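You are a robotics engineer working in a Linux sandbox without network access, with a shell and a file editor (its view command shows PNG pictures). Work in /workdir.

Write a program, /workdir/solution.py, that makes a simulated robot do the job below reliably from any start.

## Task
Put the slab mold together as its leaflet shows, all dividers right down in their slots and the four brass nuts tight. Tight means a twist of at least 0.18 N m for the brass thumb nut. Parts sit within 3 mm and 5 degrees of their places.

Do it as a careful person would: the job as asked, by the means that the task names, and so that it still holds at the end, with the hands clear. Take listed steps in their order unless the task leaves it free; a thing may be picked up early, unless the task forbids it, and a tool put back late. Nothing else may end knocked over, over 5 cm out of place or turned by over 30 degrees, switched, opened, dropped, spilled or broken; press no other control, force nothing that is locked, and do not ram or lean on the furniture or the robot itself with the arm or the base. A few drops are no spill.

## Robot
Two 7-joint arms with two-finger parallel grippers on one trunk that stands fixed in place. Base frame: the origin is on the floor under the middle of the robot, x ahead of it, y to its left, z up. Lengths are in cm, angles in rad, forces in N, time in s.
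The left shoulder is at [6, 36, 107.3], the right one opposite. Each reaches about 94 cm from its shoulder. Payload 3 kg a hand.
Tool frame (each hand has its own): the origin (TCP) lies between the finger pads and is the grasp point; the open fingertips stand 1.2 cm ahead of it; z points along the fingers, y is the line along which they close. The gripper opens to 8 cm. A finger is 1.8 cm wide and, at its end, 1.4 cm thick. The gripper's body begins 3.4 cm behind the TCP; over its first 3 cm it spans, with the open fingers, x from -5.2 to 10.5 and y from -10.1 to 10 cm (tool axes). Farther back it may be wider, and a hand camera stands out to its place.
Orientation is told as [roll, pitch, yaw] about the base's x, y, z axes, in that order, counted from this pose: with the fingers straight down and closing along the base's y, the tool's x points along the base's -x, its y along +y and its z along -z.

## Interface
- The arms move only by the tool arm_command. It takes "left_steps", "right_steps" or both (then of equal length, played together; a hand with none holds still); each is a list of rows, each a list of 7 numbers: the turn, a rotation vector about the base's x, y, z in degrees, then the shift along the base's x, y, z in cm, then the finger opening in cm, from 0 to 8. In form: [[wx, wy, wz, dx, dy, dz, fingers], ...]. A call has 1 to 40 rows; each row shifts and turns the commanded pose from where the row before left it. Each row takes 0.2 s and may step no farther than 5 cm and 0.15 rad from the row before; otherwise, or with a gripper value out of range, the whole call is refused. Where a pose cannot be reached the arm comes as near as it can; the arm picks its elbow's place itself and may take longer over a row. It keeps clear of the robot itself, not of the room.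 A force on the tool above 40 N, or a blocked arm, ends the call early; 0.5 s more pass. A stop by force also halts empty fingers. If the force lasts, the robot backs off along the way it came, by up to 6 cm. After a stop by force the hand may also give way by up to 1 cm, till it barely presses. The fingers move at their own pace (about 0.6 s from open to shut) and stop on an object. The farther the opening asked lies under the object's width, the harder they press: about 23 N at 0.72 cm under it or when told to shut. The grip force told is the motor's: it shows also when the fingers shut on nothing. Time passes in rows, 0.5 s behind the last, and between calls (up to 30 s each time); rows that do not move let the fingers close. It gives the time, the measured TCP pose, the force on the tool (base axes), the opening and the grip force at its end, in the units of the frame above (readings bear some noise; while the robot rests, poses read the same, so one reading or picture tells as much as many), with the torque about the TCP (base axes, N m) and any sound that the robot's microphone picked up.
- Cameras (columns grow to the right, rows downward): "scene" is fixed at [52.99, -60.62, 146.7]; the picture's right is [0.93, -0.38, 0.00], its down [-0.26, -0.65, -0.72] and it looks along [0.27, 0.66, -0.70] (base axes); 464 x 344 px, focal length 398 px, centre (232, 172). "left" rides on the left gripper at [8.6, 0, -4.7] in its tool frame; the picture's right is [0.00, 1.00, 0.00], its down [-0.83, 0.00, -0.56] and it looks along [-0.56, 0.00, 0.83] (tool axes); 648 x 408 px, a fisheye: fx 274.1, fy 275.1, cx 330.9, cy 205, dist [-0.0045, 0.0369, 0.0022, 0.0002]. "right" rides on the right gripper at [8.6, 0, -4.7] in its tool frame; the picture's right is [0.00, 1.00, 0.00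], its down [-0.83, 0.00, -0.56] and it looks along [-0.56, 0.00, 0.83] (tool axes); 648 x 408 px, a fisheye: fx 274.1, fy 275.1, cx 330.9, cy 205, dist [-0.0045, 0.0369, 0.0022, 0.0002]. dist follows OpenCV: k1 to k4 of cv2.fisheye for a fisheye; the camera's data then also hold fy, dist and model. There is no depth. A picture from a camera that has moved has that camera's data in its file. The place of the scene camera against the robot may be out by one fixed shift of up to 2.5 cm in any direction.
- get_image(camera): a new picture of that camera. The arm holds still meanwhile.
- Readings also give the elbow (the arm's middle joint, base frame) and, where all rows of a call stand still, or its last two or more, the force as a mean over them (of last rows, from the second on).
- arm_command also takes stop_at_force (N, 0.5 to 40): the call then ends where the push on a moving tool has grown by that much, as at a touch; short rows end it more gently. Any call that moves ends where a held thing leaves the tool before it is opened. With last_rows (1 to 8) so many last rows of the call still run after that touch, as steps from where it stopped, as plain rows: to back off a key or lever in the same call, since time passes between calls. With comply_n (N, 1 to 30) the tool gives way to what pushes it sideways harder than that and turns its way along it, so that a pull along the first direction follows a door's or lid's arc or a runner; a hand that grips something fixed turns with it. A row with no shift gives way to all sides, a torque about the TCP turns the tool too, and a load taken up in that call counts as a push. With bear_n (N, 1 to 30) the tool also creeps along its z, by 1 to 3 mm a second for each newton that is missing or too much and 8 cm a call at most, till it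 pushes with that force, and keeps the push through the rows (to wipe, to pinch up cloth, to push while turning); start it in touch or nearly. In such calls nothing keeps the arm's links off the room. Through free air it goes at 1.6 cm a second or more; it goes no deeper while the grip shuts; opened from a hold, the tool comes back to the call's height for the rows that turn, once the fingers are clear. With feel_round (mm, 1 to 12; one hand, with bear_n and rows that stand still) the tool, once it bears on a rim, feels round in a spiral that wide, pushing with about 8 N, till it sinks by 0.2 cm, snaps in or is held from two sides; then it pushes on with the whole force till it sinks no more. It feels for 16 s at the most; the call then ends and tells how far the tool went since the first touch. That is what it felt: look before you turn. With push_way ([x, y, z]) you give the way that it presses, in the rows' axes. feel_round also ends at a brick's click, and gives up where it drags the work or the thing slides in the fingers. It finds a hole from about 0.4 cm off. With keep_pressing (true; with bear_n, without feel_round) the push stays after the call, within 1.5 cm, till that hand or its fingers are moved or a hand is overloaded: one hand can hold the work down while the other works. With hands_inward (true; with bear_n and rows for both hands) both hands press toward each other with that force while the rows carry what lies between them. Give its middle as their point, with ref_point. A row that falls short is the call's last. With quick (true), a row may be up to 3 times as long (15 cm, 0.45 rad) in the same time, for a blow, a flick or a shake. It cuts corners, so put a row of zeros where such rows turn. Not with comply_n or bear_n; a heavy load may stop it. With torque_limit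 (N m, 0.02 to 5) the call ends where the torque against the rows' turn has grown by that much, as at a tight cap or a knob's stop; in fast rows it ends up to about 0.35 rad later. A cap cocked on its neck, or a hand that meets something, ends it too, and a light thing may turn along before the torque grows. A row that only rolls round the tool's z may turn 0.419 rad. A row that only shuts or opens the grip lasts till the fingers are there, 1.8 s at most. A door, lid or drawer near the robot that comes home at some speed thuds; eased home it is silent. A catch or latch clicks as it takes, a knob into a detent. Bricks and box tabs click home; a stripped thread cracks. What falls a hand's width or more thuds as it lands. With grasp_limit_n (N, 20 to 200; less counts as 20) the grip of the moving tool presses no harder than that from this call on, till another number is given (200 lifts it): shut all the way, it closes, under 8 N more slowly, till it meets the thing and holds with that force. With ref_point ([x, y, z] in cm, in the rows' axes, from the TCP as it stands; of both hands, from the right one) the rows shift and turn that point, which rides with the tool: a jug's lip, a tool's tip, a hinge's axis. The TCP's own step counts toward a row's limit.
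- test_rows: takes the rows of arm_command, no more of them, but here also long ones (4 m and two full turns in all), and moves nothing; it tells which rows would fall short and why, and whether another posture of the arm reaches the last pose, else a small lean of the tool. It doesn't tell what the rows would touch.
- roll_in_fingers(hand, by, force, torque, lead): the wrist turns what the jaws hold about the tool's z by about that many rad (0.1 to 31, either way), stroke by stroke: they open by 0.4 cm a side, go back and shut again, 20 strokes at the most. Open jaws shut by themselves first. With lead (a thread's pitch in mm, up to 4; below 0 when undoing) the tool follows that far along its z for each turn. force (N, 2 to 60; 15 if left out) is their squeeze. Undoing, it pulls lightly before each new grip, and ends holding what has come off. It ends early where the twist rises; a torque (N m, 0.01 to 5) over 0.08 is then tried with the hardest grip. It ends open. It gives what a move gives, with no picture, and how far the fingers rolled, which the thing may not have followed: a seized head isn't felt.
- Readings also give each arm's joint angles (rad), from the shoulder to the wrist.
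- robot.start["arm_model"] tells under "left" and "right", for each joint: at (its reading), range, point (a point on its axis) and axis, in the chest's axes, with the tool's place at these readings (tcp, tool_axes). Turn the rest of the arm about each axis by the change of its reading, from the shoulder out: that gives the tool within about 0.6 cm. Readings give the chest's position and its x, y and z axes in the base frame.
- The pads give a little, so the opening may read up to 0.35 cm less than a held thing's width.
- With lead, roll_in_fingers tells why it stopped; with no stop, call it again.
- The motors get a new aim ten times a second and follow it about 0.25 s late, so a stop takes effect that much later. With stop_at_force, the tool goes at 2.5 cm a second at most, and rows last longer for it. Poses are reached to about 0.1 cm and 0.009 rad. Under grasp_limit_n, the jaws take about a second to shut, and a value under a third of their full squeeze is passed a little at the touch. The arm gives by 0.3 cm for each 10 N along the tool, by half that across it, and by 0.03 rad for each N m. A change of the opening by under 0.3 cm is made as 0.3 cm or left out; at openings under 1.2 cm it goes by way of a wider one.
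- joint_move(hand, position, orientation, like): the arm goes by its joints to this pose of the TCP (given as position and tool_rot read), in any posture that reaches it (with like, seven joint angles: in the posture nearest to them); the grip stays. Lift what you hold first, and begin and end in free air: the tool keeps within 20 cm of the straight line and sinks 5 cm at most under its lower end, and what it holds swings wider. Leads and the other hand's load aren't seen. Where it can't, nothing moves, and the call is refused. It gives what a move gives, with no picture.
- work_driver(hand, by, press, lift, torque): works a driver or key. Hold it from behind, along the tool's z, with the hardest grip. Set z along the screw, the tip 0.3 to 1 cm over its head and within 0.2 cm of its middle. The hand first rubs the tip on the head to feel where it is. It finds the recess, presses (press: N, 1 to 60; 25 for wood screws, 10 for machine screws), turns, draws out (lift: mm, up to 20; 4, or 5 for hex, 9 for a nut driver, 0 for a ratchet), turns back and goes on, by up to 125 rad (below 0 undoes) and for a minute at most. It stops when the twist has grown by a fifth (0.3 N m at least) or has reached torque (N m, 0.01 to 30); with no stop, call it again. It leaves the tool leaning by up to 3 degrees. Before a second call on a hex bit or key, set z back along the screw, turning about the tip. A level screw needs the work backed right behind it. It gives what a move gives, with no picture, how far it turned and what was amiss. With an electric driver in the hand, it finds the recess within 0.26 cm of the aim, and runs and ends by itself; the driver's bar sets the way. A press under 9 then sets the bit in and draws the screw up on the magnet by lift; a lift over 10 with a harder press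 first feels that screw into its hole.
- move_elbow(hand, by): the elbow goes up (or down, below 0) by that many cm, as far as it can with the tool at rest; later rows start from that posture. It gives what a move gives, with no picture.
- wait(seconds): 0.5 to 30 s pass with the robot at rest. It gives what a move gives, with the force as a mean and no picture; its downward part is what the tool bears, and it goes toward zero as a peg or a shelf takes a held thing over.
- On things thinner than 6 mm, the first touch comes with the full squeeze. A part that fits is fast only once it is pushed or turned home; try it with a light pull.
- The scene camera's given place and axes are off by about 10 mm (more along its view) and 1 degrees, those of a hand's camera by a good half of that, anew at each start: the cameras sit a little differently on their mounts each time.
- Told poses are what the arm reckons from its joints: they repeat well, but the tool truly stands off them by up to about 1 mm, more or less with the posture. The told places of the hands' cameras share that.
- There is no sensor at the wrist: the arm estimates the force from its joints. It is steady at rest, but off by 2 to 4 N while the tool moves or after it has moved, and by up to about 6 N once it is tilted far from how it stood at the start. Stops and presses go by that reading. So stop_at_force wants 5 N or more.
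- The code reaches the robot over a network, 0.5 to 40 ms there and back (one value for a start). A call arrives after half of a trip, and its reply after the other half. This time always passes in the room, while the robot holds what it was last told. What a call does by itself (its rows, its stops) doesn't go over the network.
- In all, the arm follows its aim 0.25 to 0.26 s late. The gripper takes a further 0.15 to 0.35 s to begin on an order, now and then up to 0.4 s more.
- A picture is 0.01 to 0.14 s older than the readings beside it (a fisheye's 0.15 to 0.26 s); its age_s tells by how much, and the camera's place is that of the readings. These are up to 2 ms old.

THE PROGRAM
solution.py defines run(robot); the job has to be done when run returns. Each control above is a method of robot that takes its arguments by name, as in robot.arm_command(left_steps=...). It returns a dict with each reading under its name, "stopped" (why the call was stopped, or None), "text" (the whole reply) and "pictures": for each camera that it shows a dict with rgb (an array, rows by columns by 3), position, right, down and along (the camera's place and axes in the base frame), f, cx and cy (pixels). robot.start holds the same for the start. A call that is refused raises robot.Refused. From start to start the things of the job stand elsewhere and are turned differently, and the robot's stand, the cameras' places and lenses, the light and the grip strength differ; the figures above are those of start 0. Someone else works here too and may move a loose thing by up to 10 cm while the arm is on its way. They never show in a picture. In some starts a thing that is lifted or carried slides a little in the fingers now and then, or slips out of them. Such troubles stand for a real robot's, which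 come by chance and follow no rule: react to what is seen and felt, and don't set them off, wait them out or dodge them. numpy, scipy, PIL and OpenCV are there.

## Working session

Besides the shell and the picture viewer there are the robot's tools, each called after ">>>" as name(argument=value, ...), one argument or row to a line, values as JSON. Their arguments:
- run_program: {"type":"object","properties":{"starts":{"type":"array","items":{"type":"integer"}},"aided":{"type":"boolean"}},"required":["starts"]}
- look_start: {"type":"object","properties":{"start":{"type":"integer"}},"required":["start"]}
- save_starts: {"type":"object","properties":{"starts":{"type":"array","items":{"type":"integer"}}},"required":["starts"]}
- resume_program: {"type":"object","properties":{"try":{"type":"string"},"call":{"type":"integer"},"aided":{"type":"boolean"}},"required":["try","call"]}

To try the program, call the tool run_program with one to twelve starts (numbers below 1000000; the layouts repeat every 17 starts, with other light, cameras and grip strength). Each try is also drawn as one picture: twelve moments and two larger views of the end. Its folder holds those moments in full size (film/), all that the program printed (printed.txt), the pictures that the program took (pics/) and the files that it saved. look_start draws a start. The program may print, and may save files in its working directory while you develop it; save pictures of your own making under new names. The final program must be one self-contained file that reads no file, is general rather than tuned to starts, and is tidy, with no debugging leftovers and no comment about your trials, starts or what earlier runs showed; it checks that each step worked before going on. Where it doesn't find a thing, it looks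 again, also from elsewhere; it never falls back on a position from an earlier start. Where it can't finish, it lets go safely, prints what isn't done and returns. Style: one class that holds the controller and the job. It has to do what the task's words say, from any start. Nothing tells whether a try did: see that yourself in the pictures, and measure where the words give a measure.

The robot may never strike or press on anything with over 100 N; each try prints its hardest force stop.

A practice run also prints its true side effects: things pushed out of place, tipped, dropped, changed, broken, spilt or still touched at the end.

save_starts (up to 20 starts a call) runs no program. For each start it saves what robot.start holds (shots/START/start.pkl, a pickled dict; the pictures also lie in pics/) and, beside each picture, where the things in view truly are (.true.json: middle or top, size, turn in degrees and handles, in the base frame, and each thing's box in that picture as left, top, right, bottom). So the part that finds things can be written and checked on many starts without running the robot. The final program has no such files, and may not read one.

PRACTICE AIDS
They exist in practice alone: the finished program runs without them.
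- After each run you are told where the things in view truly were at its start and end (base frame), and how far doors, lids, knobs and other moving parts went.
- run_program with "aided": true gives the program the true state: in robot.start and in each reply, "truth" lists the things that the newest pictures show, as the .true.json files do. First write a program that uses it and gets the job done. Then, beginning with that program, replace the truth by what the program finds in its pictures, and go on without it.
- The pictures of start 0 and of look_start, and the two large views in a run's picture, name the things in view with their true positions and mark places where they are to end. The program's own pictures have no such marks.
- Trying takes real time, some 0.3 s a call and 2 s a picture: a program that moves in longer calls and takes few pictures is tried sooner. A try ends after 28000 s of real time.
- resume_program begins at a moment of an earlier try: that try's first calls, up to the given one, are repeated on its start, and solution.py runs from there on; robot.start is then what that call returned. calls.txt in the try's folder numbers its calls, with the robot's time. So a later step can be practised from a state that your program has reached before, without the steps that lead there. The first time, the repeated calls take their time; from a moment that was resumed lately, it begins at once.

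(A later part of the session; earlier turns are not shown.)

```bash
cd /workdir && cat src/a_head.py src/b_see.py
```

```text
"""Puts the slab mold together: long walls, short walls, long dividers, cross dividers, nuts.

Each part is a small model of boxes and cylinders. Its pose comes from fitting the model's edges to the pictures
of the hand cameras, which are first calibrated on the mold's base. Lengths are in cm, angles in rad, and poses
are 4 x 4 matrices. A part's frame has its origin under its middle, x along its length, and its grooves on -y.
"""
from itertools import product
from types import SimpleNamespace as Record

import cv2
import numpy as np
from scipy import ndimage
from scipy.spatial.transform import Rotation

SIDE = {'left': 1, 'right': -1}
DOWN = np.diag([-1., 1, -1, 1])
AREA = (54, 104, -38, 66)
ARM, WRIST, WRIST_OFFSET = 71.9, 20.7, 8.8
TRAVEL = 14.5
TIGHT = .25
SPACING = np.array([.15, .06, .15])

TABLE, WHITE, BROWN, BLUE, YELLOW, BRASS, STEEL, WOOD, DARK, HAND, ANY, LIT = range(12)
TOP_COLOUR = np.array([(140, 145, 145), (225, 220, 205), (140, 95, 75), (70, 110, 155), (190, 155, 55),
                       (210, 175, 70), (150, 150, 150), (150, 110, 65), (30, 20, 16), (90, 90, 90)], float)
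SIDE_COLOUR = TOP_COLOUR * np.array([1, .62, .55, .55, .6, .6, .8, .6, 1, 1])[:, None]

PLATE, WALL, STUD_TOP, NUT = 2.2, 4., 7.5, 1.4
STUD_X, STUD_Y, SHORT_X, BLUE_Y, YELLOW_X = 11.25, 6.9, 9.6, 2.05, (-5.49, -1.83, 1.83, 5.49)
HOLDER_FLOOR, HOLDER_PITCH = .6, 3.28
COUNT = {'long': 2, 'short': 2, 'blue': 2, 'yellow': 4, 'nut': 4}
TAKER = {'short': 'long', 'blue': 'short', 'yellow': 'long'}
NAME = {'long': 'long wall', 'short': 'short wall', 'blue': 'long divider', 'yellow': 'cross divider', 'nut': 'nut'}

# How far a pose may be off before a fit: along, across, up, roll, pitch, yaw.
ON_TABLE = (.5, .5, .05, .006, .003, .05)
GRASPED = (.2, .15, .06, .002, .004, .002)
IN_MOLD = (.08, .08, .1, .01, .005, .006)
BASE_SPREAD = (.3, .3, .04, .001, .001, .02)
ARM_SPREAD = (.05, .05, .05, .0015, .0015, .0015)

inv, norm = np.linalg.inv, np.linalg.norm


def pose(shift=(0, 0, 0), turn=(0, 0, 0)):
    frame = np.eye(4)
    frame[:3, :3], frame[:3, 3] = Rotation.from_rotvec(turn).as_matrix(), shift
    return frame


def level(x, y, z, yaw=0.):
    return pose((x, y, z), (0, 0, yaw))


def raised(frame, height):
    return pose((0, 0, height)) @ frame


def tool(place, yaw, lean=0.):
    """A tool pose with the fingers down; a positive lean lifts the camera."""
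    return level(*place, yaw) @ pose(turn=(0, lean, 0)) @ DOWN


def apply(frame, points):
    return np.asarray(points) @ frame[:3, :3].T + frame[:3, 3]


def twist(frame):
    return np.r_[frame[:3, 3], Rotation.from_matrix(frame[:3, :3]).as_rotvec()]


def heading(frame):
    return np.arctan2(frame[1, 0], frame[0, 0])


def ramp(value, start, end):
    return np.clip((value - start) / (end - start), 0, 1)


def told_camera(shot):
    camera = pose(shot['position'])
    camera[:3, :3] = Rotation.from_matrix(np.c_[shot['right'], shot['down'], shot['along']]).as_matrix()
    return camera


def link(frame, spread=None):
    """A pose that a fit may change, with the spread (3 shifts, 3 turns) of the belief in it; None is fixed."""
    return Record(frame=frame.copy(), belief=frame.copy(), spread=spread)


def product_of(links):
    frame = np.eye(4)
    for item in links:
        frame = frame @ item.frame
    return frame


def comb(length, y0, y1, z0, z1, cuts=()):
    """The boxes that are left of a bar after the cuts, each given as (middle, width)."""
    ends = [-length / 2] + [e for x, w in sorted(cuts) for e in (x - w / 2, x + w / 2)] + [length / 2]
    return [((a, y0, z0), (b, y1, z1)) for a, b in zip(ends[::2], ends[1::2])]


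def solid(material, sharp, blunt=(), posts=(), holes=(), rounding=0.):
    """A shape of boxes and upright posts (x, y, radius, foot, top, material), with points along its edges.

    The blunt boxes stand for chamfered or rounded parts: their crosswise edges don't show.
    """
    boxes = np.array([*sharp, *blunt], float).reshape(-1, 2, 3)
    points, tangents, outward = [], [], []
    for (number, (low, high)), axis, a, b in product(enumerate(boxes), range(3), (0, 1), (0, 1)):
        if axis == 1 and number >= len(sharp):
            continue
        across, count = [k for k in range(3) if k != axis], max(1, round((high - low)[axis] / SPACING[axis]))
        line = np.tile(low, (count, 1))
        line[:, across] += (high - low)[across] * (a, b)
        line[:, axis] += (np.arange(count) + .5) * (high - low)[axis] / count
        corners = np.dot(list(product((-1, 1), repeat=2)), np.eye(3)[across])
        beside = (line[:, None] - .01 * corners)[:, :, None]
        filled = ((beside > boxes[:, 0]) & (beside < boxes[:, 1])).all(3).any(2)
        edge = filled.sum(1) % 2 == 1
        points.append(line[edge])
        tangents.append(np.tile(np.eye(3)[axis], (edge.sum(), 1)))
        outward.append((filled @ corners * (filled.sum(1, keepdims=True) == 1))[edge])
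    for x, y, radius, z in [(*ring[:3], z) for ring in (*posts, *holes) for z in ring[3:5]]:
        angle = np.linspace(0, 2 * np.pi, int(radius * 52), endpoint=False)
        points.append(np.c_[x + radius * np.cos(angle), y + radius * np.sin(angle), z + 0 * angle])
        tangents.append(np.c_[-np.sin(angle), np.cos(angle), 0 * angle])
        outward.append(0 * points[-1])
    points = np.vstack(points)
    return Record(material=material, boxes=boxes, posts=posts, holes=holes, points=points, rounding=rounding,
                  tangents=np.vstack(tangents), outward=np.vstack(outward), bounds=np.array([points.min(0), points.max(0)]))


def mold_shapes():
    narrow, pair = [(x, .45) for x in YELLOW_X], [(-BLUE_Y, .45), (BLUE_Y, .45)]
    wide, mouths = [(-SHORT_X, 1.35), (SHORT_X, 1.35)], [(x, .72) for x in YELLOW_X]
    tab, tab_top = comb(2.6, -.15, .15, WALL, 5.4), comb(2.6, -.15, .15, 5.4, 5.9)
    studs = [(a * STUD_X, b * STUD_Y, .3, PLATE, STUD_TOP, STEEL) for a in (-1, 1) for b in (-1, 1)]
    return {
        'base': solid(WHITE, comb(26, -8.6, 8.6, 0, PLATE), posts=studs, rounding=.1),
        'long': solid(BROWN, comb(24.4, -.3, .9, 0, WALL) + comb(24.4, -.9, -.3, 0, WALL, narrow + wide),
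                      holes=[(a * STUD_X, 0, .37, 0, WALL) for a in (-1, 1)], rounding=.1),
        'short': solid(BROWN, comb(13, -.1, .6, 0, WALL) + comb(13, -.6, -.1, 0, WALL, pair), rounding=.1),
        'blue': solid(BLUE, comb(18.8, -.15, .15, 0, 1.9) + comb(18.8, -.15, .15, 1.9, 3.85, [(x, .42) for x in YELLOW_X])
                      + comb(18.8, -.15, .15, 3.85, WALL, [(0, 18)]) + tab,
                      comb(18, -.15, .15, 3.85, WALL, mouths) + tab_top),
        'yellow': solid(YELLOW, comb(13, -.15, .15, 2, WALL) + comb(13, -.15, .15, 0, 2, pair) + tab, tab_top),
        'nut': solid(BRASS, [], posts=[(0, 0, 1.25, .4, NUT, BRASS), (0, 0, .5, 0, .4, BRASS)],
                     holes=[(0, 0, .34, .4, NUT)]),
        'holder': solid(WOOD, comb(11.2, -9.5, 9.5, 0, HOLDER_FLOOR) + comb(9.6, -9.5, 9.5, HOLDER_FLOOR, 1.8, [(0, 6.4)]))}


def gripper_boxes(width, extra=0.):
    """The gripper at an opening as boxes in the tool frame, each grown by the extra."""
    boxes = [((-1.3, -10.2, -5), (1.3, 10.2, -3.4)), ((-3, -10.2, -10), (3, 10.2, -4.2)),
             ((-5.2, -1.5, -8.2), (0, 1.5, -4.3)), ((0, -1.5, -12), (10.5, 1.5, -5.4)),
             ((7.6, -1.5, -8), (9.6, 1.5, -4.7)), ((-5, -5, -28), (5, 5, -10))]
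    for side, (y0, y1, z0, z1) in product((-1, 1), ((0, 1.4, -.6, 1.2), (.1, 1.9, -1.4, -.6), (.3, 2.6, -3.4, -1.4))):
        near, far = sorted(side * (width / 2 + np.array([y0, y1])))
        boxes.append(((-.9, near, z0), (.9, far, z1)))
    return np.array(boxes) + np.array([[-extra], [extra]])


def box_distance(points, boxes):
    """The signed distance from each point to the nearest box."""
    gap = abs(points[:, None] - boxes.mean(1)) - (boxes[:, 1] - boxes[:, 0]) / 2
    return (norm(np.maximum(gap, 0), axis=2) + np.minimum(gap.max(2), 0)).min(1)


def slab_hits(origin, directions, boxes):
    """Where rays enter each box, where they leave it, and where they enter its three slabs."""
    scale = 1 / np.where(abs(directions) < 1e-9, 1e-9, directions)[:, None]
    first, second = (boxes[:, 0] - origin) * scale, (boxes[:, 1] - origin) * scale
    entries = np.minimum(first, second)
    return entries.max(2), np.maximum(first, second).min(2), entries


def shape_hits(shape, origin, directions):
    """The depth, the normal and the material at which rays in the shape's frame meet it."""
    rows = np.arange(len(directions))
    depth, normal = np.full(len(rows), np.inf), np.zeros((len(rows), 3))
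    material = np.full(len(rows), shape.material)
    if len(shape.boxes):
        enter, leave, entries = slab_hits(origin, directions, shape.boxes)
        enter = np.where((enter < leave) & (enter > 0), enter, np.inf)
        depth, axis = enter.min(1), entries[rows, enter.argmin(1)].argmax(1)
        normal[rows, axis] = -np.sign(directions[rows, axis])
    for x, y, radius, foot, top, skin in shape.posts:
        offset, flat, rise = origin[:2] - (x, y), directions[:, :2], directions[:, 2] + 1e-12
        square, half = (flat ** 2).sum(1) + 1e-12, flat @ offset
        root = np.sqrt(np.maximum(half ** 2 - square * (offset @ offset - radius ** 2), 0))
        caps, mantle = np.sort([(foot - origin[2]) / rise, (top - origin[2]) / rise], 0), (-half - root) / square
        enter = np.maximum(caps[0], mantle)
        hit = (enter < np.minimum(caps[1], (root - half) / square)) & (enter > 0) & (enter < depth)
        outward = np.where((caps[0] > mantle)[:, None], np.outer(-np.sign(rise), (0, 0, 1)),
                           np.c_[(offset + enter[:, None] * flat) / radius, 0 * rise])
        depth[hit], normal[hit], material[hit] = enter[hit], outward[hit], skin
    spot = origin + np.where(np.isfinite(depth), depth, 0)[:, None] * directions
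    for x, y, radius, _, _ in shape.holes:
        material[(norm(spot[:, :2] - (x, y), axis=1) < radius) & (abs(normal[:, 2]) > .5)] = DARK
    if shape.material == BROWN:
        material[((spot > shape.bounds[0] + .01) & (spot < shape.bounds[1] - .01)).all(1)] = DARK
    return depth, normal, material


def cast(origin, directions, scene, table):
    """Follows rays into a list of (shape, pose); gives their depth, the index met, its material and its colour."""
    depth = np.where(directions[:, 2] < -1e-3, (table - .02 - origin[2]) / np.minimum(directions[:, 2], -1e-3), 1e4)
    index, material, facing = np.full(len(depth), -1), np.full(len(depth), TABLE), np.ones(len(depth))
    for k, (shape, frame) in enumerate(scene):
        start, ways = (origin - frame[:3, 3]) @ frame[:3, :3], directions @ frame[:3, :3]
        enter, leave, _ = slab_hits(start, ways, shape.bounds[None])
        near = np.flatnonzero((enter[:, 0] < np.minimum(leave[:, 0], depth)) & (leave[:, 0] > 0))
        if len(near):
            reach, normal, skin = shape_hits(shape, start, ways[near])
            hit = reach < depth[near]
            rays = near[hit]
            depth[rays], index[rays], material[rays] = reach[hit], k, skin[hit]
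            facing[rays] = normal[hit] @ frame[2, :3]
    facing = facing.clip(0, 1)[:, None]
    return depth, index, material, TOP_COLOUR[material] * facing + SIDE_COLOUR[material] * (1 - facing)


def fisheye(lens, angle):
    return angle * np.polyval([*lens.dist[::-1], 1], angle ** 2)


def project(lens, points):
    """The pixels of points given in the camera's frame."""
    radius = np.hypot(points[..., 0], points[..., 1]) + 1e-12
    scale = fisheye(lens, np.arctan2(radius, points[..., 2]).clip(0, 1.6)) / radius
    return lens.centre + lens.focal * points[..., :2] * scale[..., None]


def rays_of(lens, pixels):
    """The unit directions of pixels in the camera's frame."""
    flat, angles = (pixels - lens.centre) / lens.focal, np.linspace(0, 1.6, 400)
    radius = norm(flat, axis=-1, keepdims=True) + 1e-12
    angle = np.interp(radius, fisheye(lens, angles), angles)
    return np.concatenate([np.sin(angle) * flat / radius, np.cos(angle)], -1)


def in_picture(lens, pixels):
    return ((pixels > 5) & (pixels < lens.size - 6)).all(-1) & (norm((pixels - lens.centre) / lens.focal, axis=-1) < 1.1)


def tone(colour):
    """Colours on a scale on which a shadow shifts all three channels alike."""
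    return np.log(np.maximum(colour, 0) + 25)


def colour_classes(image):
    """How much each pixel of a balanced picture looks like each material, from 0 to 255."""
    smooth = cv2.GaussianBlur(image, (0, 0), .8)
    log = np.log(smooth + 6)
    red, blue = log[..., 0] - log[..., 1], log[..., 2] - log[..., 1]
    tint, hue, light = np.hypot(red, blue), np.degrees(np.arctan2(-blue, red)), smooth.mean(2) / 144
    classes = {ANY: np.maximum(ramp(tint, .1, .16), ramp(light, 1.2, 1.35)),
               LIT: ramp(light, .7, .9),
               WHITE: ramp(tint, .24, .18) * ramp(light, 1.12, 1.3),
               BROWN: ramp(tint, .14, .22) * ramp(hue, 5, 15) * ramp(hue, 52, 44),
               BLUE: ramp(-red, .08, .14) * ramp(blue - red, .05, .15),
               YELLOW: ramp(tint, .3, .5) * ramp(hue, 62, 70) * ramp(hue, 110, 100),
               WOOD: ramp(tint, .2, .3) * ramp(hue, 30, 40) * ramp(hue, 80, 70)}
    classes[BRASS] = np.maximum(classes[YELLOW], ramp(light, 1.15, 1.35) * ramp(abs(hue - 85), 35, 25))
    return {material: np.uint8(255 * share) for material, share in classes.items()}


class MoldBuilder:
    """The controller and the job."""

    def __init__(self, robot):
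        self.robot, self.reading = robot, robot.start
        self.shapes, self.things, self.base = mold_shapes(), [], None
        self.table, self.clutter, self.ground = 74., np.zeros((0, 3)), None
        chest = np.array(self.reading['chest position'])
        self.shoulder = {hand: chest + robot.start['arm_model'][hand]['point'][0] for hand in SIDE}
        self.aim = {hand: self.tool_pose(hand) for hand in SIDE}
        self.opening = {hand: 8. for hand in SIDE}
        self.parked, self.searches = set(), 0
        self.balance = {hand: np.ones(3, np.float32) for hand in SIDE}
        self.lens, self.mount = {}, {}
        for hand in SIDE:
            shot = robot.start['pictures'][hand]
            self.mount[hand] = link(inv(self.aim[hand]) @ told_camera(shot))
            self.lens[hand] = Record(centre=np.array([shot['cx'], shot['cy']]), dist=np.array(shot['dist']),
                                     focal=np.array([shot['f'], shot['fy']]), size=np.array(shot['rgb'].shape[1::-1]))

    # ------------------------------------------------------------------ things and their poses

    def tool_pose(self, hand):
        turn = Rotation.from_euler('xyz', self.reading[hand + '_tool_rot']).as_rotvec()
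        return pose(self.reading[hand + '_position'], turn) @ DOWN

    def thing(self, kind, frame):
        """A thing rides on the table (carrier None), on the base, or in a hand (carrier is the hand's name)."""
        return Record(kind=kind, shape=self.shapes[kind], link=link(frame, ON_TABLE), carrier=None, slot=None)

    def chain(self, thing, view=None):
        if thing.carrier is None:
            return [thing.link]
        if thing.carrier is self.base:
            return [self.base.link, thing.link]
        return [view.arms[thing.carrier] if view else link(self.tool_pose(thing.carrier)), thing.link, thing.grasp]

    def where(self, thing, view=None):
        return product_of(self.chain(thing, view))

    def camera_chain(self, view):
        return [view.arms[view.hand], self.mount[view.hand]]

    def camera(self, view):
        return product_of(self.camera_chain(view))

    def scene(self, view, things):
        """The things, and after them both grippers, as they stood for this picture."""
        return ([(thing.shape, self.where(thing, view)) for thing in things]
                + [(view.grippers[hand], view.arms[hand].frame) for hand in SIDE])

    # ------------------------------------------------------------------ pictures

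    def look(self, hand, spread=None):
        """A picture by a hand at rest. With a spread, fits may take the arm to be so far off its reading."""
        self.reading = self.robot.wait(seconds=.6)
        shot = self.robot.get_image(camera=hand)['pictures'][hand]
        view = Record(hand=hand, lens=self.lens[hand], arms={}, grippers={})
        for other in SIDE:
            boxes = gripper_boxes(self.reading[other + '_grip_width'], .15)
            boxes = np.delete(boxes, (3, 4), 0) if other == hand else boxes
            view.arms[other] = link(self.tool_pose(other))
            view.grippers[other] = Record(material=HAND, boxes=boxes, posts=(), holes=(),
                                          bounds=np.array([boxes[:, 0].min(0), boxes[:, 1].max(0)]))
        view.arms[hand] = link(told_camera(shot) @ inv(self.mount[hand].belief), spread)
        self.balance_colours(view, np.float32(shot['rgb']))
        view.image = shot['rgb'] * self.balance[hand]
        view.classes = colour_classes(view.image)
        return view

    def visible(self, view, points, things=()):
        """The pixels of points, and whether each is in the picture and hidden by neither a thing nor a gripper."""
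        camera = self.camera(view)
        pixels = project(view.lens, apply(inv(camera), points))
        seen = in_picture(view.lens, pixels)
        ways = points[seen] - camera[:3, 3]
        distance = norm(ways, axis=1)
        seen[seen] = cast(camera[:3, 3], ways / distance[:, None], self.scene(view, things), 0)[0] > distance - .06
        return pixels, seen

    def balance_colours(self, view, raw):
        """Sets the camera's colour gains so that the bare table takes on its usual colour."""
        points = np.array(list(product(np.arange(59., 95), np.arange(-27., 44), [self.table])))
        pixels, seen = self.visible(view, points, self.things)
        column, row = pixels[seen].round().astype(int).T
        log = np.log(raw[row, column] + 4)
        log = log[(np.ptp(log, axis=1) < .25) & (log.mean(1) > 3.8)]
        if len(log) > 40:
            usual = np.percentile(log, 40, axis=0)
            for _ in range(3):
                usual = np.median(log[np.argsort(np.ptp(log - usual, axis=1) + .3 * abs((log - usual).mean(1)))
                                      [:len(log) // 2]], 0)
            self.balance[view.hand] = np.float32(TOP_COLOUR[TABLE] / (np.exp(usual) - 4))

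    # ------------------------------------------------------------------ fitting edges

    def expected_edges(self, view, scene, index, spacing):
        """The points on one shape's edges that should show in the picture, with the colour step across each."""
        (shape, frame), camera = scene[index], self.camera(view)
        eye, local = camera[:3, 3], inv(camera) @ frame
        points, tangents = [shape.points], [shape.tangents]
        for x, y, radius, foot, top, _ in shape.posts:
            away, z = inv(local)[:2, 3] - (x, y), np.arange(foot + .075, top, .15)
            for side in (-1, 1) if norm(away) > 1.05 * radius else ():
                angle = np.arctan2(away[1], away[0]) + side * np.arccos(radius / norm(away))
                points.append(np.c_[x + radius * np.cos(angle) + 0 * z, y + radius * np.sin(angle) + 0 * z, z])
                tangents.append(np.tile((0, 0, 1.), (len(z), 1)))
        points, tangents = np.vstack(points), np.vstack(tangents)
        outward = np.vstack([shape.outward, 0 * points[len(shape.points):]])
        pixels = project(view.lens, apply(local, points))
        along = (project(view.lens, apply(local, points + .1 * SPACING * tangents)) - pixels) * 10
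        keep = in_picture(view.lens, pixels) & (np.arange(len(points)) * .618034 % 1 < norm(along, axis=1) / spacing)
        ways = apply(frame, points[keep]) - eye
        distance = norm(ways, axis=1)
        keep[keep] = cast(eye, ways / distance[:, None], scene, self.table)[0] > distance - .06
        points, tangents, outward, pixels, along = (a[keep] for a in (points, tangents, outward, pixels, along))
        along /= norm(along, axis=1, keepdims=True)
        across = along[:, ::-1] * (1, -1)
        probes = pixels[:, None] + across[:, None] * np.array([-1.6, -.4, .4, 1.6, -3, 3])[:, None]
        _, met, material, colour = cast(eye, rays_of(view.lens, probes).reshape(-1, 3) @ camera[:3, :3].T, scene,
                                        self.table)
        met, material, colour = met.reshape(-1, 6), material.reshape(-1, 6), tone(colour).reshape(-1, 6, 3)
        step = colour[:, 2] - colour[:, 1]
        size = norm(step, axis=1)
        uneven = norm(colour[:, 0] - colour[:, 1], axis=1) + norm(colour[:, 3] - colour[:, 2], axis=1)
        keep = (size > .2) & (uneven < .35 * size) & (material != HAND).all(1) & (met[:, 1:3] == index).any(1)
        aside = np.cross(tangents, points - inv(local)[:3, 3])
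        aside /= norm(aside, axis=1, keepdims=True)
        jut = (aside * outward).sum(1, keepdims=True)
        points = (points - shape.rounding * aside * np.where(abs(jut) > 1, jut - np.sign(jut), .29 * jut))[keep]
        return Record(points=points, pixels=project(view.lens, apply(local, points)), along=along[keep], across=across[keep],
                      step=step[keep], lengthwise=abs(tangents[keep, 0]) > .999, crosswise=abs(tangents[keep, 1]) > .999)

    @staticmethod
    def measure_edges(view, edges, search):
        """Finds each expected edge within so many pixels; sets where it was found and how much that counts."""
        shifts, rows = np.arange(-search - 2, search + 2.01, .5), np.arange(len(edges.pixels))
        spots = (edges.pixels[:, None, None] + edges.across[:, None, None] * shifts[:, None, None]
                 + edges.along[:, None, None] * np.array([[-.8], [.8]])).reshape(len(rows), -1, 2)
        profile = cv2.remap(view.image, np.float32(spots), None, cv2.INTER_CUBIC).reshape(len(rows), -1, 2, 3).mean(2)
        way = edges.step - .9 * edges.step.mean(1, keepdims=True)
        way /= norm(way, axis=1, keepdims=True)
        size = (edges.step * way).sum(1, keepdims=True)
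        slope = 2 * ndimage.gaussian_filter1d((tone(profile) * way[:, None]).sum(2), 1.3, order=1)
        peaks = slope * (slope == ndimage.maximum_filter1d(slope, 3)) * (abs(shifts) <= search)
        best = (np.minimum(peaks, .25 * size) * np.exp(-.5 * (shifts / search) ** 2)).argmax(1).clip(3, len(shifts) - 4)
        edges.weight = ramp(peaks[rows, best] - np.maximum(.018, .04 * size[:, 0]), 0, .03)
        light = ndimage.gaussian_filter1d((profile.clip(0) / 255) ** 2.2, 1.3, axis=1, order=1)
        slope = (light * light[rows, best][:, None]).sum(2)
        for _ in range(2):
            best = best - 1 + np.argmax([slope[rows, best + k] for k in (-1, 0, 1)], 0)
        before, peak, after = (slope[rows, best + k] for k in (-1, 0, 1))
        shift = shifts[best] + .25 * ((before - after) / np.minimum(before - 2 * peak + after, -1e-14)).clip(-1, 1)
        edges.found = edges.pixels + edges.across * shift[:, None]

    def edge_equations(self, edges, columns):
        """Sets the edges' misses in pixels and gives their derivatives by the links that have columns."""
        view, chain = edges.view, self.chain(edges.thing, edges.view)
        to_camera, world = inv(self.camera(view)), apply(product_of(chain), edges.points)
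        pixels = project(view.lens, apply(to_camera, world[:, None] + np.r_[[[0, 0, 0]], np.eye(3) * 1e-3]))
        edges.miss = ((edges.found - pixels[:, 0]) * edges.across).sum(1)
        gradient = ((pixels[:, 1:] - pixels[:, :1]) * edges.across[:, None]).sum(2) * 1e3
        slopes = np.zeros((len(world), 6 * len(columns)))
        for sign, links in ((1, chain), (-1, self.camera_chain(view))):
            for k, item in enumerate(links):
                if id(item) in columns:
                    frame, first = product_of(links[:k + 1]), columns[id(item)]
                    local = gradient @ frame[:3, :3]
                    slopes[:, first:first + 6] += sign * np.c_[local, np.cross(apply(inv(frame), world), local)]
        if isinstance(edges.thing.carrier, str) and edges.thing.kind != 'nut':
            slopes[np.ix_(~edges.crosswise, columns[id(edges.thing.link)] + np.array([0, 2, 4]))] = 0
        return slopes

    def fit(self, views, things, searches=(6, 3, 2)):
        """Fits the things' poses to the pictures, searching ever nearer; sets how well each one matches."""
        present = things + [other for other in self.things if all(other is not thing for thing in things)]
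        links = [item for view in views for item in self.camera_chain(view)] + [thing.link for thing in things]
        free = list({id(item): item for item in links if item.spread is not None}.values())
        columns, priors = {id(item): 6 * k for k, item in enumerate(free)}, [inv(item.belief) for item in free]
        stiffness = np.concatenate([item.spread for item in free]) ** -2.
        for search in searches:
            measured = []
            for view in views:
                scene = self.scene(view, present)
                for index, thing in enumerate(things):
                    edges = self.expected_edges(view, scene, index, max(1.5, search / 2))
                    if len(edges.points):
                        edges.view, edges.thing = view, thing
                        self.measure_edges(view, edges, search)
                        measured.append(edges)
            for round_ in range(4):
                matrix = np.diag(stiffness)
                pull = -stiffness * np.concatenate([twist(prior @ item.frame) for prior, item in zip(priors, free)])
                for edges in measured:
                    slopes = self.edge_equations(edges, columns)
                    weight = edges.weight / (1 + (edges.miss / max(.4, search / (2 + round_))) ** 2) / .36
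                    matrix += slopes.T @ (slopes * weight[:, None])
                    pull += slopes.T @ (weight * edges.miss)
                for item, change in zip(free, np.linalg.solve(matrix, pull).reshape(-1, 2, 3)):
                    item.frame = item.frame @ pose(*change)
        for thing in things:
            self.rate(thing, [edges for edges in measured if edges.thing is thing])
            if thing.carrier is None:
                thing.link.belief = level(*thing.link.frame[:2, 3], thing.link.belief[2, 3], heading(thing.link.frame))
        return measured

    def rate(self, thing, measured):
        """Sets the number of a thing's edge points in view, the share that match, and the matches less the misses."""
        good = np.concatenate([[]] + [(abs(edges.miss) < 1) & (edges.weight > .2) for edges in measured])
        lengthwise = np.concatenate([[]] + [edges.lengthwise for edges in measured]) > 0
        thing.shown, thing.support = len(good), 2 * good.sum() - len(good)
        thing.match = min((good[part].sum() + 2) / (part.sum() + 4) for part in (lengthwise, ~lengthwise)
                          if part.sum() >= len(good) / 50)
```

```bash
cd /workdir && cat src/c_find.py src/d_move.py
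```

```text
    # ------------------------------------------------------------------ finding things

    def render(self, views):
        """Notes for each picture which material the known things and the grippers put at each pixel."""
        for view in views:
            camera, (width, height) = self.camera(view), view.lens.size
            pixels = np.mgrid[:height:2, :width:2][::-1].transpose(1, 2, 0) + .5
            scene = self.scene(view, self.things)
            met = cast(camera[:3, 3], rays_of(view.lens, pixels).reshape(-1, 3) @ camera[:3, :3].T, scene, self.table)[1]
            materials = np.uint8([shape.material for shape, _ in scene] + [TABLE])[met].reshape(pixels.shape[:2])
            view.known = cv2.resize(materials, (width, height), interpolation=cv2.INTER_NEAREST)

    def evidence(self, views, material, heights, cell):
        """For points over the table: in what share of the pictures they show a material that nothing explains."""
        axes = np.arange(*AREA[:2], cell), np.arange(*AREA[2:], cell), self.table + np.array(heights)
        points = np.stack(np.meshgrid(*axes, indexing='ij'), -1)
        total, count = np.zeros(points.shape[:3]), np.zeros(points.shape[:3])
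        for view in views:
            camera = self.camera(view)
            explained = view.known != TABLE if material == ANY else np.isin(view.known, (material, HAND))
            explained = cv2.dilate(np.uint8(explained), np.ones((7, 7), np.uint8)) > 0
            steep = (camera[2, 3] - points[..., 2]) / norm(points - camera[:3, 3], axis=-1)
            used = steep > .45
            pixels = project(view.lens, apply(inv(camera), points[used]))
            column, row = pixels.clip(0, view.lens.size - 1).round().astype(int).T
            weight = steep[used] ** 4 * in_picture(view.lens, pixels) * ~explained[row, column]
            total[used] += weight * view.classes[material][row, column] / 255
            count[used] += weight
        return total / (count + .03), points

    @staticmethod
    def footprints(chart, cell, length, width, rim):
        """The places (score, x, y, yaw) at which a rectangle stands out from its rim in a map, the best first."""
        half = int((np.hypot(length, width) / 2 + rim) / cell) + 2
        x, y = np.mgrid[-half:half + 1, -half:half + 1] * cell
        best, best_yaw = np.full(chart.shape, -1.), np.zeros(chart.shape)
        for yaw in np.arange(0, np.pi, .04 if length > width else 4):
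            along, across = x * np.cos(yaw) + y * np.sin(yaw), y * np.cos(yaw) - x * np.sin(yaw)
            beyond = np.maximum(abs(along) - length / 2, abs(across) - width / 2)
            inside, around = ramp(beyond, cell / 2, -cell / 2), (beyond > cell) & (beyond < rim + cell)
            ends = around & (abs(along) > length / 2) & (abs(across) < max(width / 2, cell))
            kernel = inside / inside.sum() - .6 * around / around.sum() - .15 * ends / ends.sum()
            score = cv2.filter2D(chart, -1, kernel, borderType=cv2.BORDER_CONSTANT)
            best_yaw[score > best], best = yaw, np.maximum(score, best)
        peaks = np.argwhere((best == ndimage.maximum_filter(best, int(2.5 / cell))) & (best > .25))
        return sorted(((best[i, j], AREA[0] + i * cell, AREA[2] + j * cell, best_yaw[i, j]) for i, j in peaks),
                      reverse=True)

    def nearest_views(self, views, place, count):
        def cost(view):
            return norm(self.camera(view)[:3, 3] - place) + 100 * (not self.visible(view, place[None])[1][0])
        return sorted(views, key=cost)[:count]

    def coloured(self, views, thing):
        """The share of a thing's faces that show its colour, and how many of their points are in view."""
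        others, low, high = [other for other in self.things if other is not thing], *thing.shape.bounds
        points = np.array(list(product(*[np.linspace(a, b, int((b - a) / .5) + 3)[1:-1] for a, b in zip(low, high)])))
        points = points[box_distance(points, thing.shape.boxes) < -.1] if len(thing.shape.boxes) else points
        shares = []
        for view in views:
            pixels, seen = self.visible(view, apply(self.where(thing, view), points), others)
            column, row = pixels[seen].round().astype(int).T
            shares.extend(view.classes[thing.shape.material][row, column] / 255)
        return (np.sum(shares) + 3) / (len(shares) + 3), len(shares)

    def overlaps(self, thing):
        """Whether the thing reaches well into one that is already known."""
        points = apply(self.where(thing), thing.shape.bounds.mean(0) + np.outer(
            np.linspace(-.4, .4, 9), (np.ptp(thing.shape.bounds[:, 0]), 0, 0)))
        return any((box_distance(apply(inv(self.where(other)), points), other.shape.bounds[None]) < .2).mean() > .3
                   for other in self.things if other.kind not in ('base', 'holder') and thing.kind != 'holder')

    def missing(self):
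        return [kind for kind, count in COUNT.items() if sum(thing.kind == kind for thing in self.things) < count]

    def find_base(self, views):
        self.render(views)
        chart = self.evidence(views, WHITE, [PLATE], .5)[0][..., 0]
        for _, x, y, yaw in self.footprints(chart, .5, 26, 17.2, 2)[:1]:
            return level(x, y, self.table, yaw)
        raise RuntimeError('the base is not to be seen')

    def calibrate(self, views):
        """Fits the base, the table's height and both cameras' mounts to the pictures."""
        base = self.base
        views = [view for view in views if norm(self.camera(view)[:2, 3] - base.link.frame[:2, 3]) < 26]
        for mount in self.mount.values():
            mount.spread = (.6, .6, 1.5, .01, .01, .01)
        for height, searches in ((.01, (14, 9, 5, 3)), (.5, (8, 5, 3, 2)), (.5, (3, 2))):
            base.link.spread = (1, 1, height, .001, .001, .1)
            self.fit(views, [base], searches)
        for mount in self.mount.values():
            mount.spread = None
        self.table = base.link.frame[2, 3]
        base.link = link(level(*base.link.frame[:3, 3], heading(base.link.frame)), BASE_SPREAD)
        if base.match < .55:
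            raise RuntimeError('the cameras could not be calibrated on the base')

    def best_fit(self, guesses, views):
        """Fits rival guesses for one thing to the nearest pictures and gives the one that they bear out best."""
        views = self.nearest_views(views, guesses[0].link.frame[:3, 3], 6)
        for guess in guesses:
            self.fit(views, [guess], (8, 5, 3, 2))
        best = max(guesses, key=lambda guess: guess.support)
        best.colour = self.coloured(views, best)[0]
        return best

    def find_parts(self, views):
        """Adds the missing parts that these pictures show standing on the table or in the holder."""
        added = []
        for kind in self.missing():
            self.render(views)
            length, width, height = np.ptp(self.shapes[kind].bounds, axis=0)
            foot, top = HOLDER_FLOOR * (kind in ('blue', 'yellow')), min(height, WALL)
            chart = self.evidence(views, self.shapes[kind].material, foot + top * np.array([.5, .9]), .25)[0].mean(2)
            size, fitted = (2.3, 2.3) if kind == 'nut' else (length, width), []
            for _, x, y, yaw in self.footprints(chart, .25, *size, 1.)[:25 if kind == 'nut' else 6]:
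                guesses = [self.thing(kind, level(x, y, self.table + foot, yaw + turn))
                           for turn in (0, np.pi)[:1 + (kind in ('long', 'short'))]]
                if not self.overlaps(guesses[0]):
                    fitted.append(self.best_fit(guesses, views))
            for part in sorted(fitted, key=lambda part: -part.match * part.colour):
                if kind in self.missing() and part.match > .25 and part.colour > .4 and not self.overlaps(part):
                    self.things.append(part)
                    added.append(part)
        self.find_holder(views, [part for part in added if part.kind in ('blue', 'yellow')])
        for part in added:
            self.best_fit([part], views)
            if part.match < .4 or part.colour < .6:
                self.forget(part)

    def find_holder(self, views, dividers):
        """The holder lies under the dividers that stand; it is tried with each of its slots at the first of them."""
        if dividers and not any(thing.kind == 'holder' for thing in self.things):
            under = level(*dividers[0].link.frame[:2, 3], self.table, heading(dividers[0].link.frame))
            guesses = [self.thing('holder', under @ pose((0, (k - 2.5) * HOLDER_PITCH, 0))) for k in range(6)]
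            holder = self.best_fit(guesses, views)
            if holder.colour > .4:
                self.things.append(holder)

    def forget(self, thing):
        self.things = [other for other in self.things if other is not thing]

    def map_table(self, views):
        """Notes the outline of the table's top, and the outside of everything else that stands on it as points."""
        self.render(views)
        share, points = self.evidence(views, LIT, [0], 1.)
        patches = ndimage.label(ndimage.binary_opening((share[..., 0] > .5) & (points[:, :, 0, 0] < 92)))[0]
        top = np.bincount(patches.ravel())[patches] * (patches > 0) > 60
        self.ground = cv2.convexHull(np.float32(points[top][:, 0, :2]))
        share, points = self.evidence(views, ANY, (.7, 1.7, 2.7, 3.7, 4.7, 6, 8, 11, 14), 1.)
        filled = np.logical_and.accumulate(share > .75, axis=2)
        self.clutter = points[filled & ~ndimage.binary_erosion(filled)]

    def margin(self, thing, frame):
        """How far inside the table's edge a thing at this pose stands."""
        corners = apply(frame, list(product(*thing.shape.bounds.T)))
        return min(cv2.pointPolygonTest(self.ground, corner[:2].tolist(), True) for corner in corners)

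    # ------------------------------------------------------------------ moving

    def wrist_middle(self, hand, frame):
        """The yaw at which the wrist stands in the middle of its range, for a tool at this place."""
        x, y, _ = frame[:3, 3] - self.shoulder[hand]
        return np.arctan2(y, x) - .8 * SIDE[hand]

    def attitude(self, hand, frame):
        """A tool pose as place, tilt and yaw, with the yaw counted the way round that the wrist can go."""
        axis = np.cross((0, 0, 1), -frame[:3, 2])
        tilt = axis * np.arccos(min(1, -frame[2, 2])) / max(norm(axis), 1e-9)
        middle = self.wrist_middle(hand, frame)
        yaw = heading(pose(turn=-tilt) @ frame @ DOWN)
        return np.r_[frame[:3, 3], tilt, middle + (yaw - middle + np.pi) % (2 * np.pi) - np.pi]

    def spare_reach(self, hand, frame):
        """By how much the arm could stretch farther at this tool pose."""
        x, y, z = apply(inv(frame), self.shoulder[hand])
        return ARM - np.hypot(np.hypot(x, y) - WRIST_OFFSET, z + WRIST)

    def follow(self, hand, poses, opening=None, **options):
        """Moves through tool poses, one a row; tells whether the move ran to its end."""
        self.opening[hand] = self.opening[hand] if opening is None else opening
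        rows = [np.r_[np.degrees(twist(after @ inv(before))[3:]), (after - before)[:3, 3], self.opening[hand]].tolist()
                for before, after in zip([self.aim[hand]] + poses, poses)]
        for first in range(0, len(rows), 40):
            self.reading = self.robot.arm_command(**{hand + '_steps': rows[first:first + 40]}, **options)
            if self.reading['stopped']:
                break
        arrived = not self.reading['stopped'] and norm((self.tool_pose(hand) - poses[-1])[:3, 3]) < .8
        self.aim[hand] = poses[-1] if arrived else self.tool_pose(hand)
        return arrived

    def move(self, hand, goal, opening=None, step=3.5, **options):
        start, end = self.attitude(hand, self.aim[hand]), self.attitude(hand, goal)
        way = end - start
        count = int(max(norm(way[:3]) / step, (norm(way[3:6]) + abs(way[6])) / .14)) + 1
        between = np.linspace(start, end, count + 1)[1:]
        return self.follow(hand, [pose(a[:3], a[3:6]) @ level(0, 0, 0, a[6]) @ DOWN for a in between], opening, **options)

    def grip(self, hand, opening):
        self.follow(hand, [self.aim[hand]] * 7, opening)
        return self.reading[hand + '_grip_width']

    def rise(self, hand, height=TRAVEL):
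        missing = self.table + height - self.aim[hand][2, 3]
        return missing < .05 or (self.move(hand, raised(self.aim[hand], min(missing, 1.5)), step=.5)
                                 and self.move(hand, raised(self.aim[hand], max(missing - 1.5, 0)), step=1.5))

    def travel(self, hand, goal, opening=None):
        """Goes to a pose over the top of everything; larger turns are made near the robot, where there is room."""
        self.park(*(other for other in SIDE if other != hand))
        self.parked.discard(hand)
        self.rise(hand)
        start, over = self.aim[hand], raised(goal, max(0, self.table + TRAVEL - goal[2, 3]))
        stops = [over, goal]
        if norm(twist(inv(start) @ goal)[3:]) > .3:
            out = (start[:2, 3] + goal[:2, 3]) / 2 - self.shoulder[hand][:2]
            middle = np.r_[self.shoulder[hand][:2] + out * np.clip(norm(out), 58, 69) / norm(out),
                           max(start[2, 3], over[2, 3])]
            stops = [pose(middle - frame[:3, 3]) @ frame for frame in (start, goal)] + stops
        return all(self.move(hand, stop, opening) for stop in stops if not np.allclose(stop, self.aim[hand]))

    def park(self, *hands):
        """Takes hands out of the way, to their own side, and gives the arms their natural posture again."""
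        for hand in set(hands) - self.parked:
            self.rise(hand)
            self.reading = self.robot.joint_move(hand=hand, position=[62, 46 * SIDE[hand], self.table + 24],
                                                 orientation=[0, 0, 0], like=[0, .2, 0, 2.1, 0, .8, 0])
            self.aim[hand] = tool((62, 46 * SIDE[hand], self.table + 24), 0)
            self.parked.add(hand)

    # ------------------------------------------------------------------ planning

    def obstacles(self, *left_out):
        """Points on everything that stands about, but for the things left out and those in a hand."""
        points = [self.clutter]
        for thing in self.things:
            if not isinstance(thing.carrier, str) and all(thing is not other for other in left_out):
                points.append(apply(self.where(thing), thing.shape.points[::3]))
        return np.vstack(points)

    def pose_cost(self, hand, frame, opening, obstacles):
        """How awkward a tool pose is for the reach, the wrist and the room around the gripper."""
        spare = self.spare_reach(hand, frame)
        turned = abs(self.attitude(hand, frame)[6] - self.wrist_middle(hand, frame))
        if spare < .8 or turned > 2.7:
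            return np.inf
        boxes, local = gripper_boxes(opening), apply(inv(frame), obstacles)
        lowest = frame[2, 3] + (boxes[:6] * frame[2, :3]).min(1).sum(1).min()
        room = box_distance(local[(abs(local) < (12, 12, 14)).all(1)], boxes).min(initial=9)
        if room < .1 or lowest < self.table + 1:
            return np.inf
        return .4 * max(0, 3.5 - spare) ** 2 + .2 * turned + 4 * max(0, turned - 2.3) + 6 * max(0, .9 - room) ** 2

    @staticmethod
    def grasps(kind):
        """The ways (cost, tool pose in the part's frame, skew) to take a part. A skewed grip turns it into line."""
        wall = kind in ('long', 'short')
        offsets = np.arange(-4, 5) * {'long': 1.85, 'short': 1.35}[kind] if wall else (0,)
        yaws = np.arange(0, 2 * np.pi, np.pi / 12 if kind == 'nut' else np.pi)
        skews = np.arange(-4, 5) / 4 if wall else (0,)
        for offset, yaw, lean, skew in product(offsets, yaws, np.radians(np.arange(-35, 41, 5)), skews):
            height = .45 + .87 * np.cos(lean) + .9 * abs(np.sin(lean)) if kind == 'nut' else 3 if wall else 4.8
            grasp = tool((offset, 0, height), yaw, lean) @ pose((0, 0, -.3))
            yield .5 * abs(offset) + max(3 * lean, -4 * lean) + 20 * abs(skew), grasp, skew

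    @staticmethod
    def skewed(frame, grasp, skew):
        """A part's pose after fingers that close at a skew have turned it into line."""
        return frame @ pose(grasp[:3, 3]) @ pose(turn=(0, 0, skew)) @ pose(-grasp[:3, 3])

    @staticmethod
    def clear_opening(part, skew=0.):
        """An opening that goes round the part with some room."""
        return max(1.4, np.ptp(part.shape.bounds[:, 1]) + .9 + 4.5 * abs(skew))

    def plan(self, part, goals, limit=np.inf):
        """The cheapest way to take a part, by a grasp within the limit, and set it at one of the goals (cost, pose)."""
        here, others, best = self.where(part), self.obstacles(part), Record(cost=np.inf)
        around, place_costs = np.vstack([others, apply(here, part.shape.points[::3])]), {}
        for (cost, grasp, skew), hand in product(sorted(self.grasps(part.kind), key=lambda way: way[0]), SIDE):
            if cost >= min(best.cost, limit):
                continue
            turned = self.skewed(here, grasp, skew)
            cost += self.pose_cost(hand, turned @ grasp, self.clear_opening(part, skew), around)
            if cost >= best.cost or (skew and self.room(part, turned, others) < .7):
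                continue
            for k, (extra, goal) in enumerate(goals):
                key = hand, k, grasp.tobytes()
                if cost + extra < best.cost and key not in place_costs:
                    place_costs[key] = self.pose_cost(hand, goal @ grasp, self.clear_opening(part), others)
                if cost + extra + place_costs.get(key, np.inf) < best.cost:
                    best = Record(cost=cost + extra + place_costs[key], part=part, hand=hand, grasp=grasp, skew=skew,
                                  goal=goal, index=k)
        return best if np.isfinite(best.cost) else None

    @staticmethod
    def room(thing, frame, points):
        """How far the nearest of the points is from a thing at this pose."""
        return box_distance(apply(inv(frame), points), thing.shape.bounds[None]).min()

    def resting_places(self, part, avoid=(), count=12):
        """Free places (cost, pose) to set a part down within easy reach, clear of the base poses to avoid."""
        here, others, places = self.where(part), self.obstacles(part), []
        for x, y, yaw in product(np.arange(60, 83, 2.), np.arange(*AREA[2:], 2.),
                                 (0.,) if part.kind == 'nut' else np.arange(4) * np.pi / 4):
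            frame = level(x, y, self.table, yaw)
            spare = max(self.spare_reach(hand, tool((x, y, self.table + 3), 0)) for hand in SIDE)
            if spare > 4 and self.margin(part, frame) > 2:
                room = self.room(part, frame, others)
                if room > 1.5 and not self.in_way(part, frame, [self.where(self.base), *avoid]):
                    places.append((.1 * norm((frame - here)[:2, 3]) + max(0, 4 - room), frame))
        places = sorted(places, key=lambda place: place[0])[:count]
        if part.kind == 'short' and avoid:
            taken = [other.link.frame[1, 3] for other in self.things if other.carrier is self.base]
            places += [(-3, self.where(self.base) @ pose((0, y, PLATE))) for y in (-2, 2)
                       if all(abs(y - other) > 2.5 for other in taken)]
        return [(cost, frame @ pose(turn=(0, 0, turn))) for cost, frame in places for turn in (0, np.pi)]

    def in_way(self, thing, frame, base_poses):
        """Whether a thing at this pose would touch the base at one of these poses."""
        points = apply(frame, thing.shape.points[::3])
        return any(self.room(self.base, base, points) < 1 for base in base_poses)
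```

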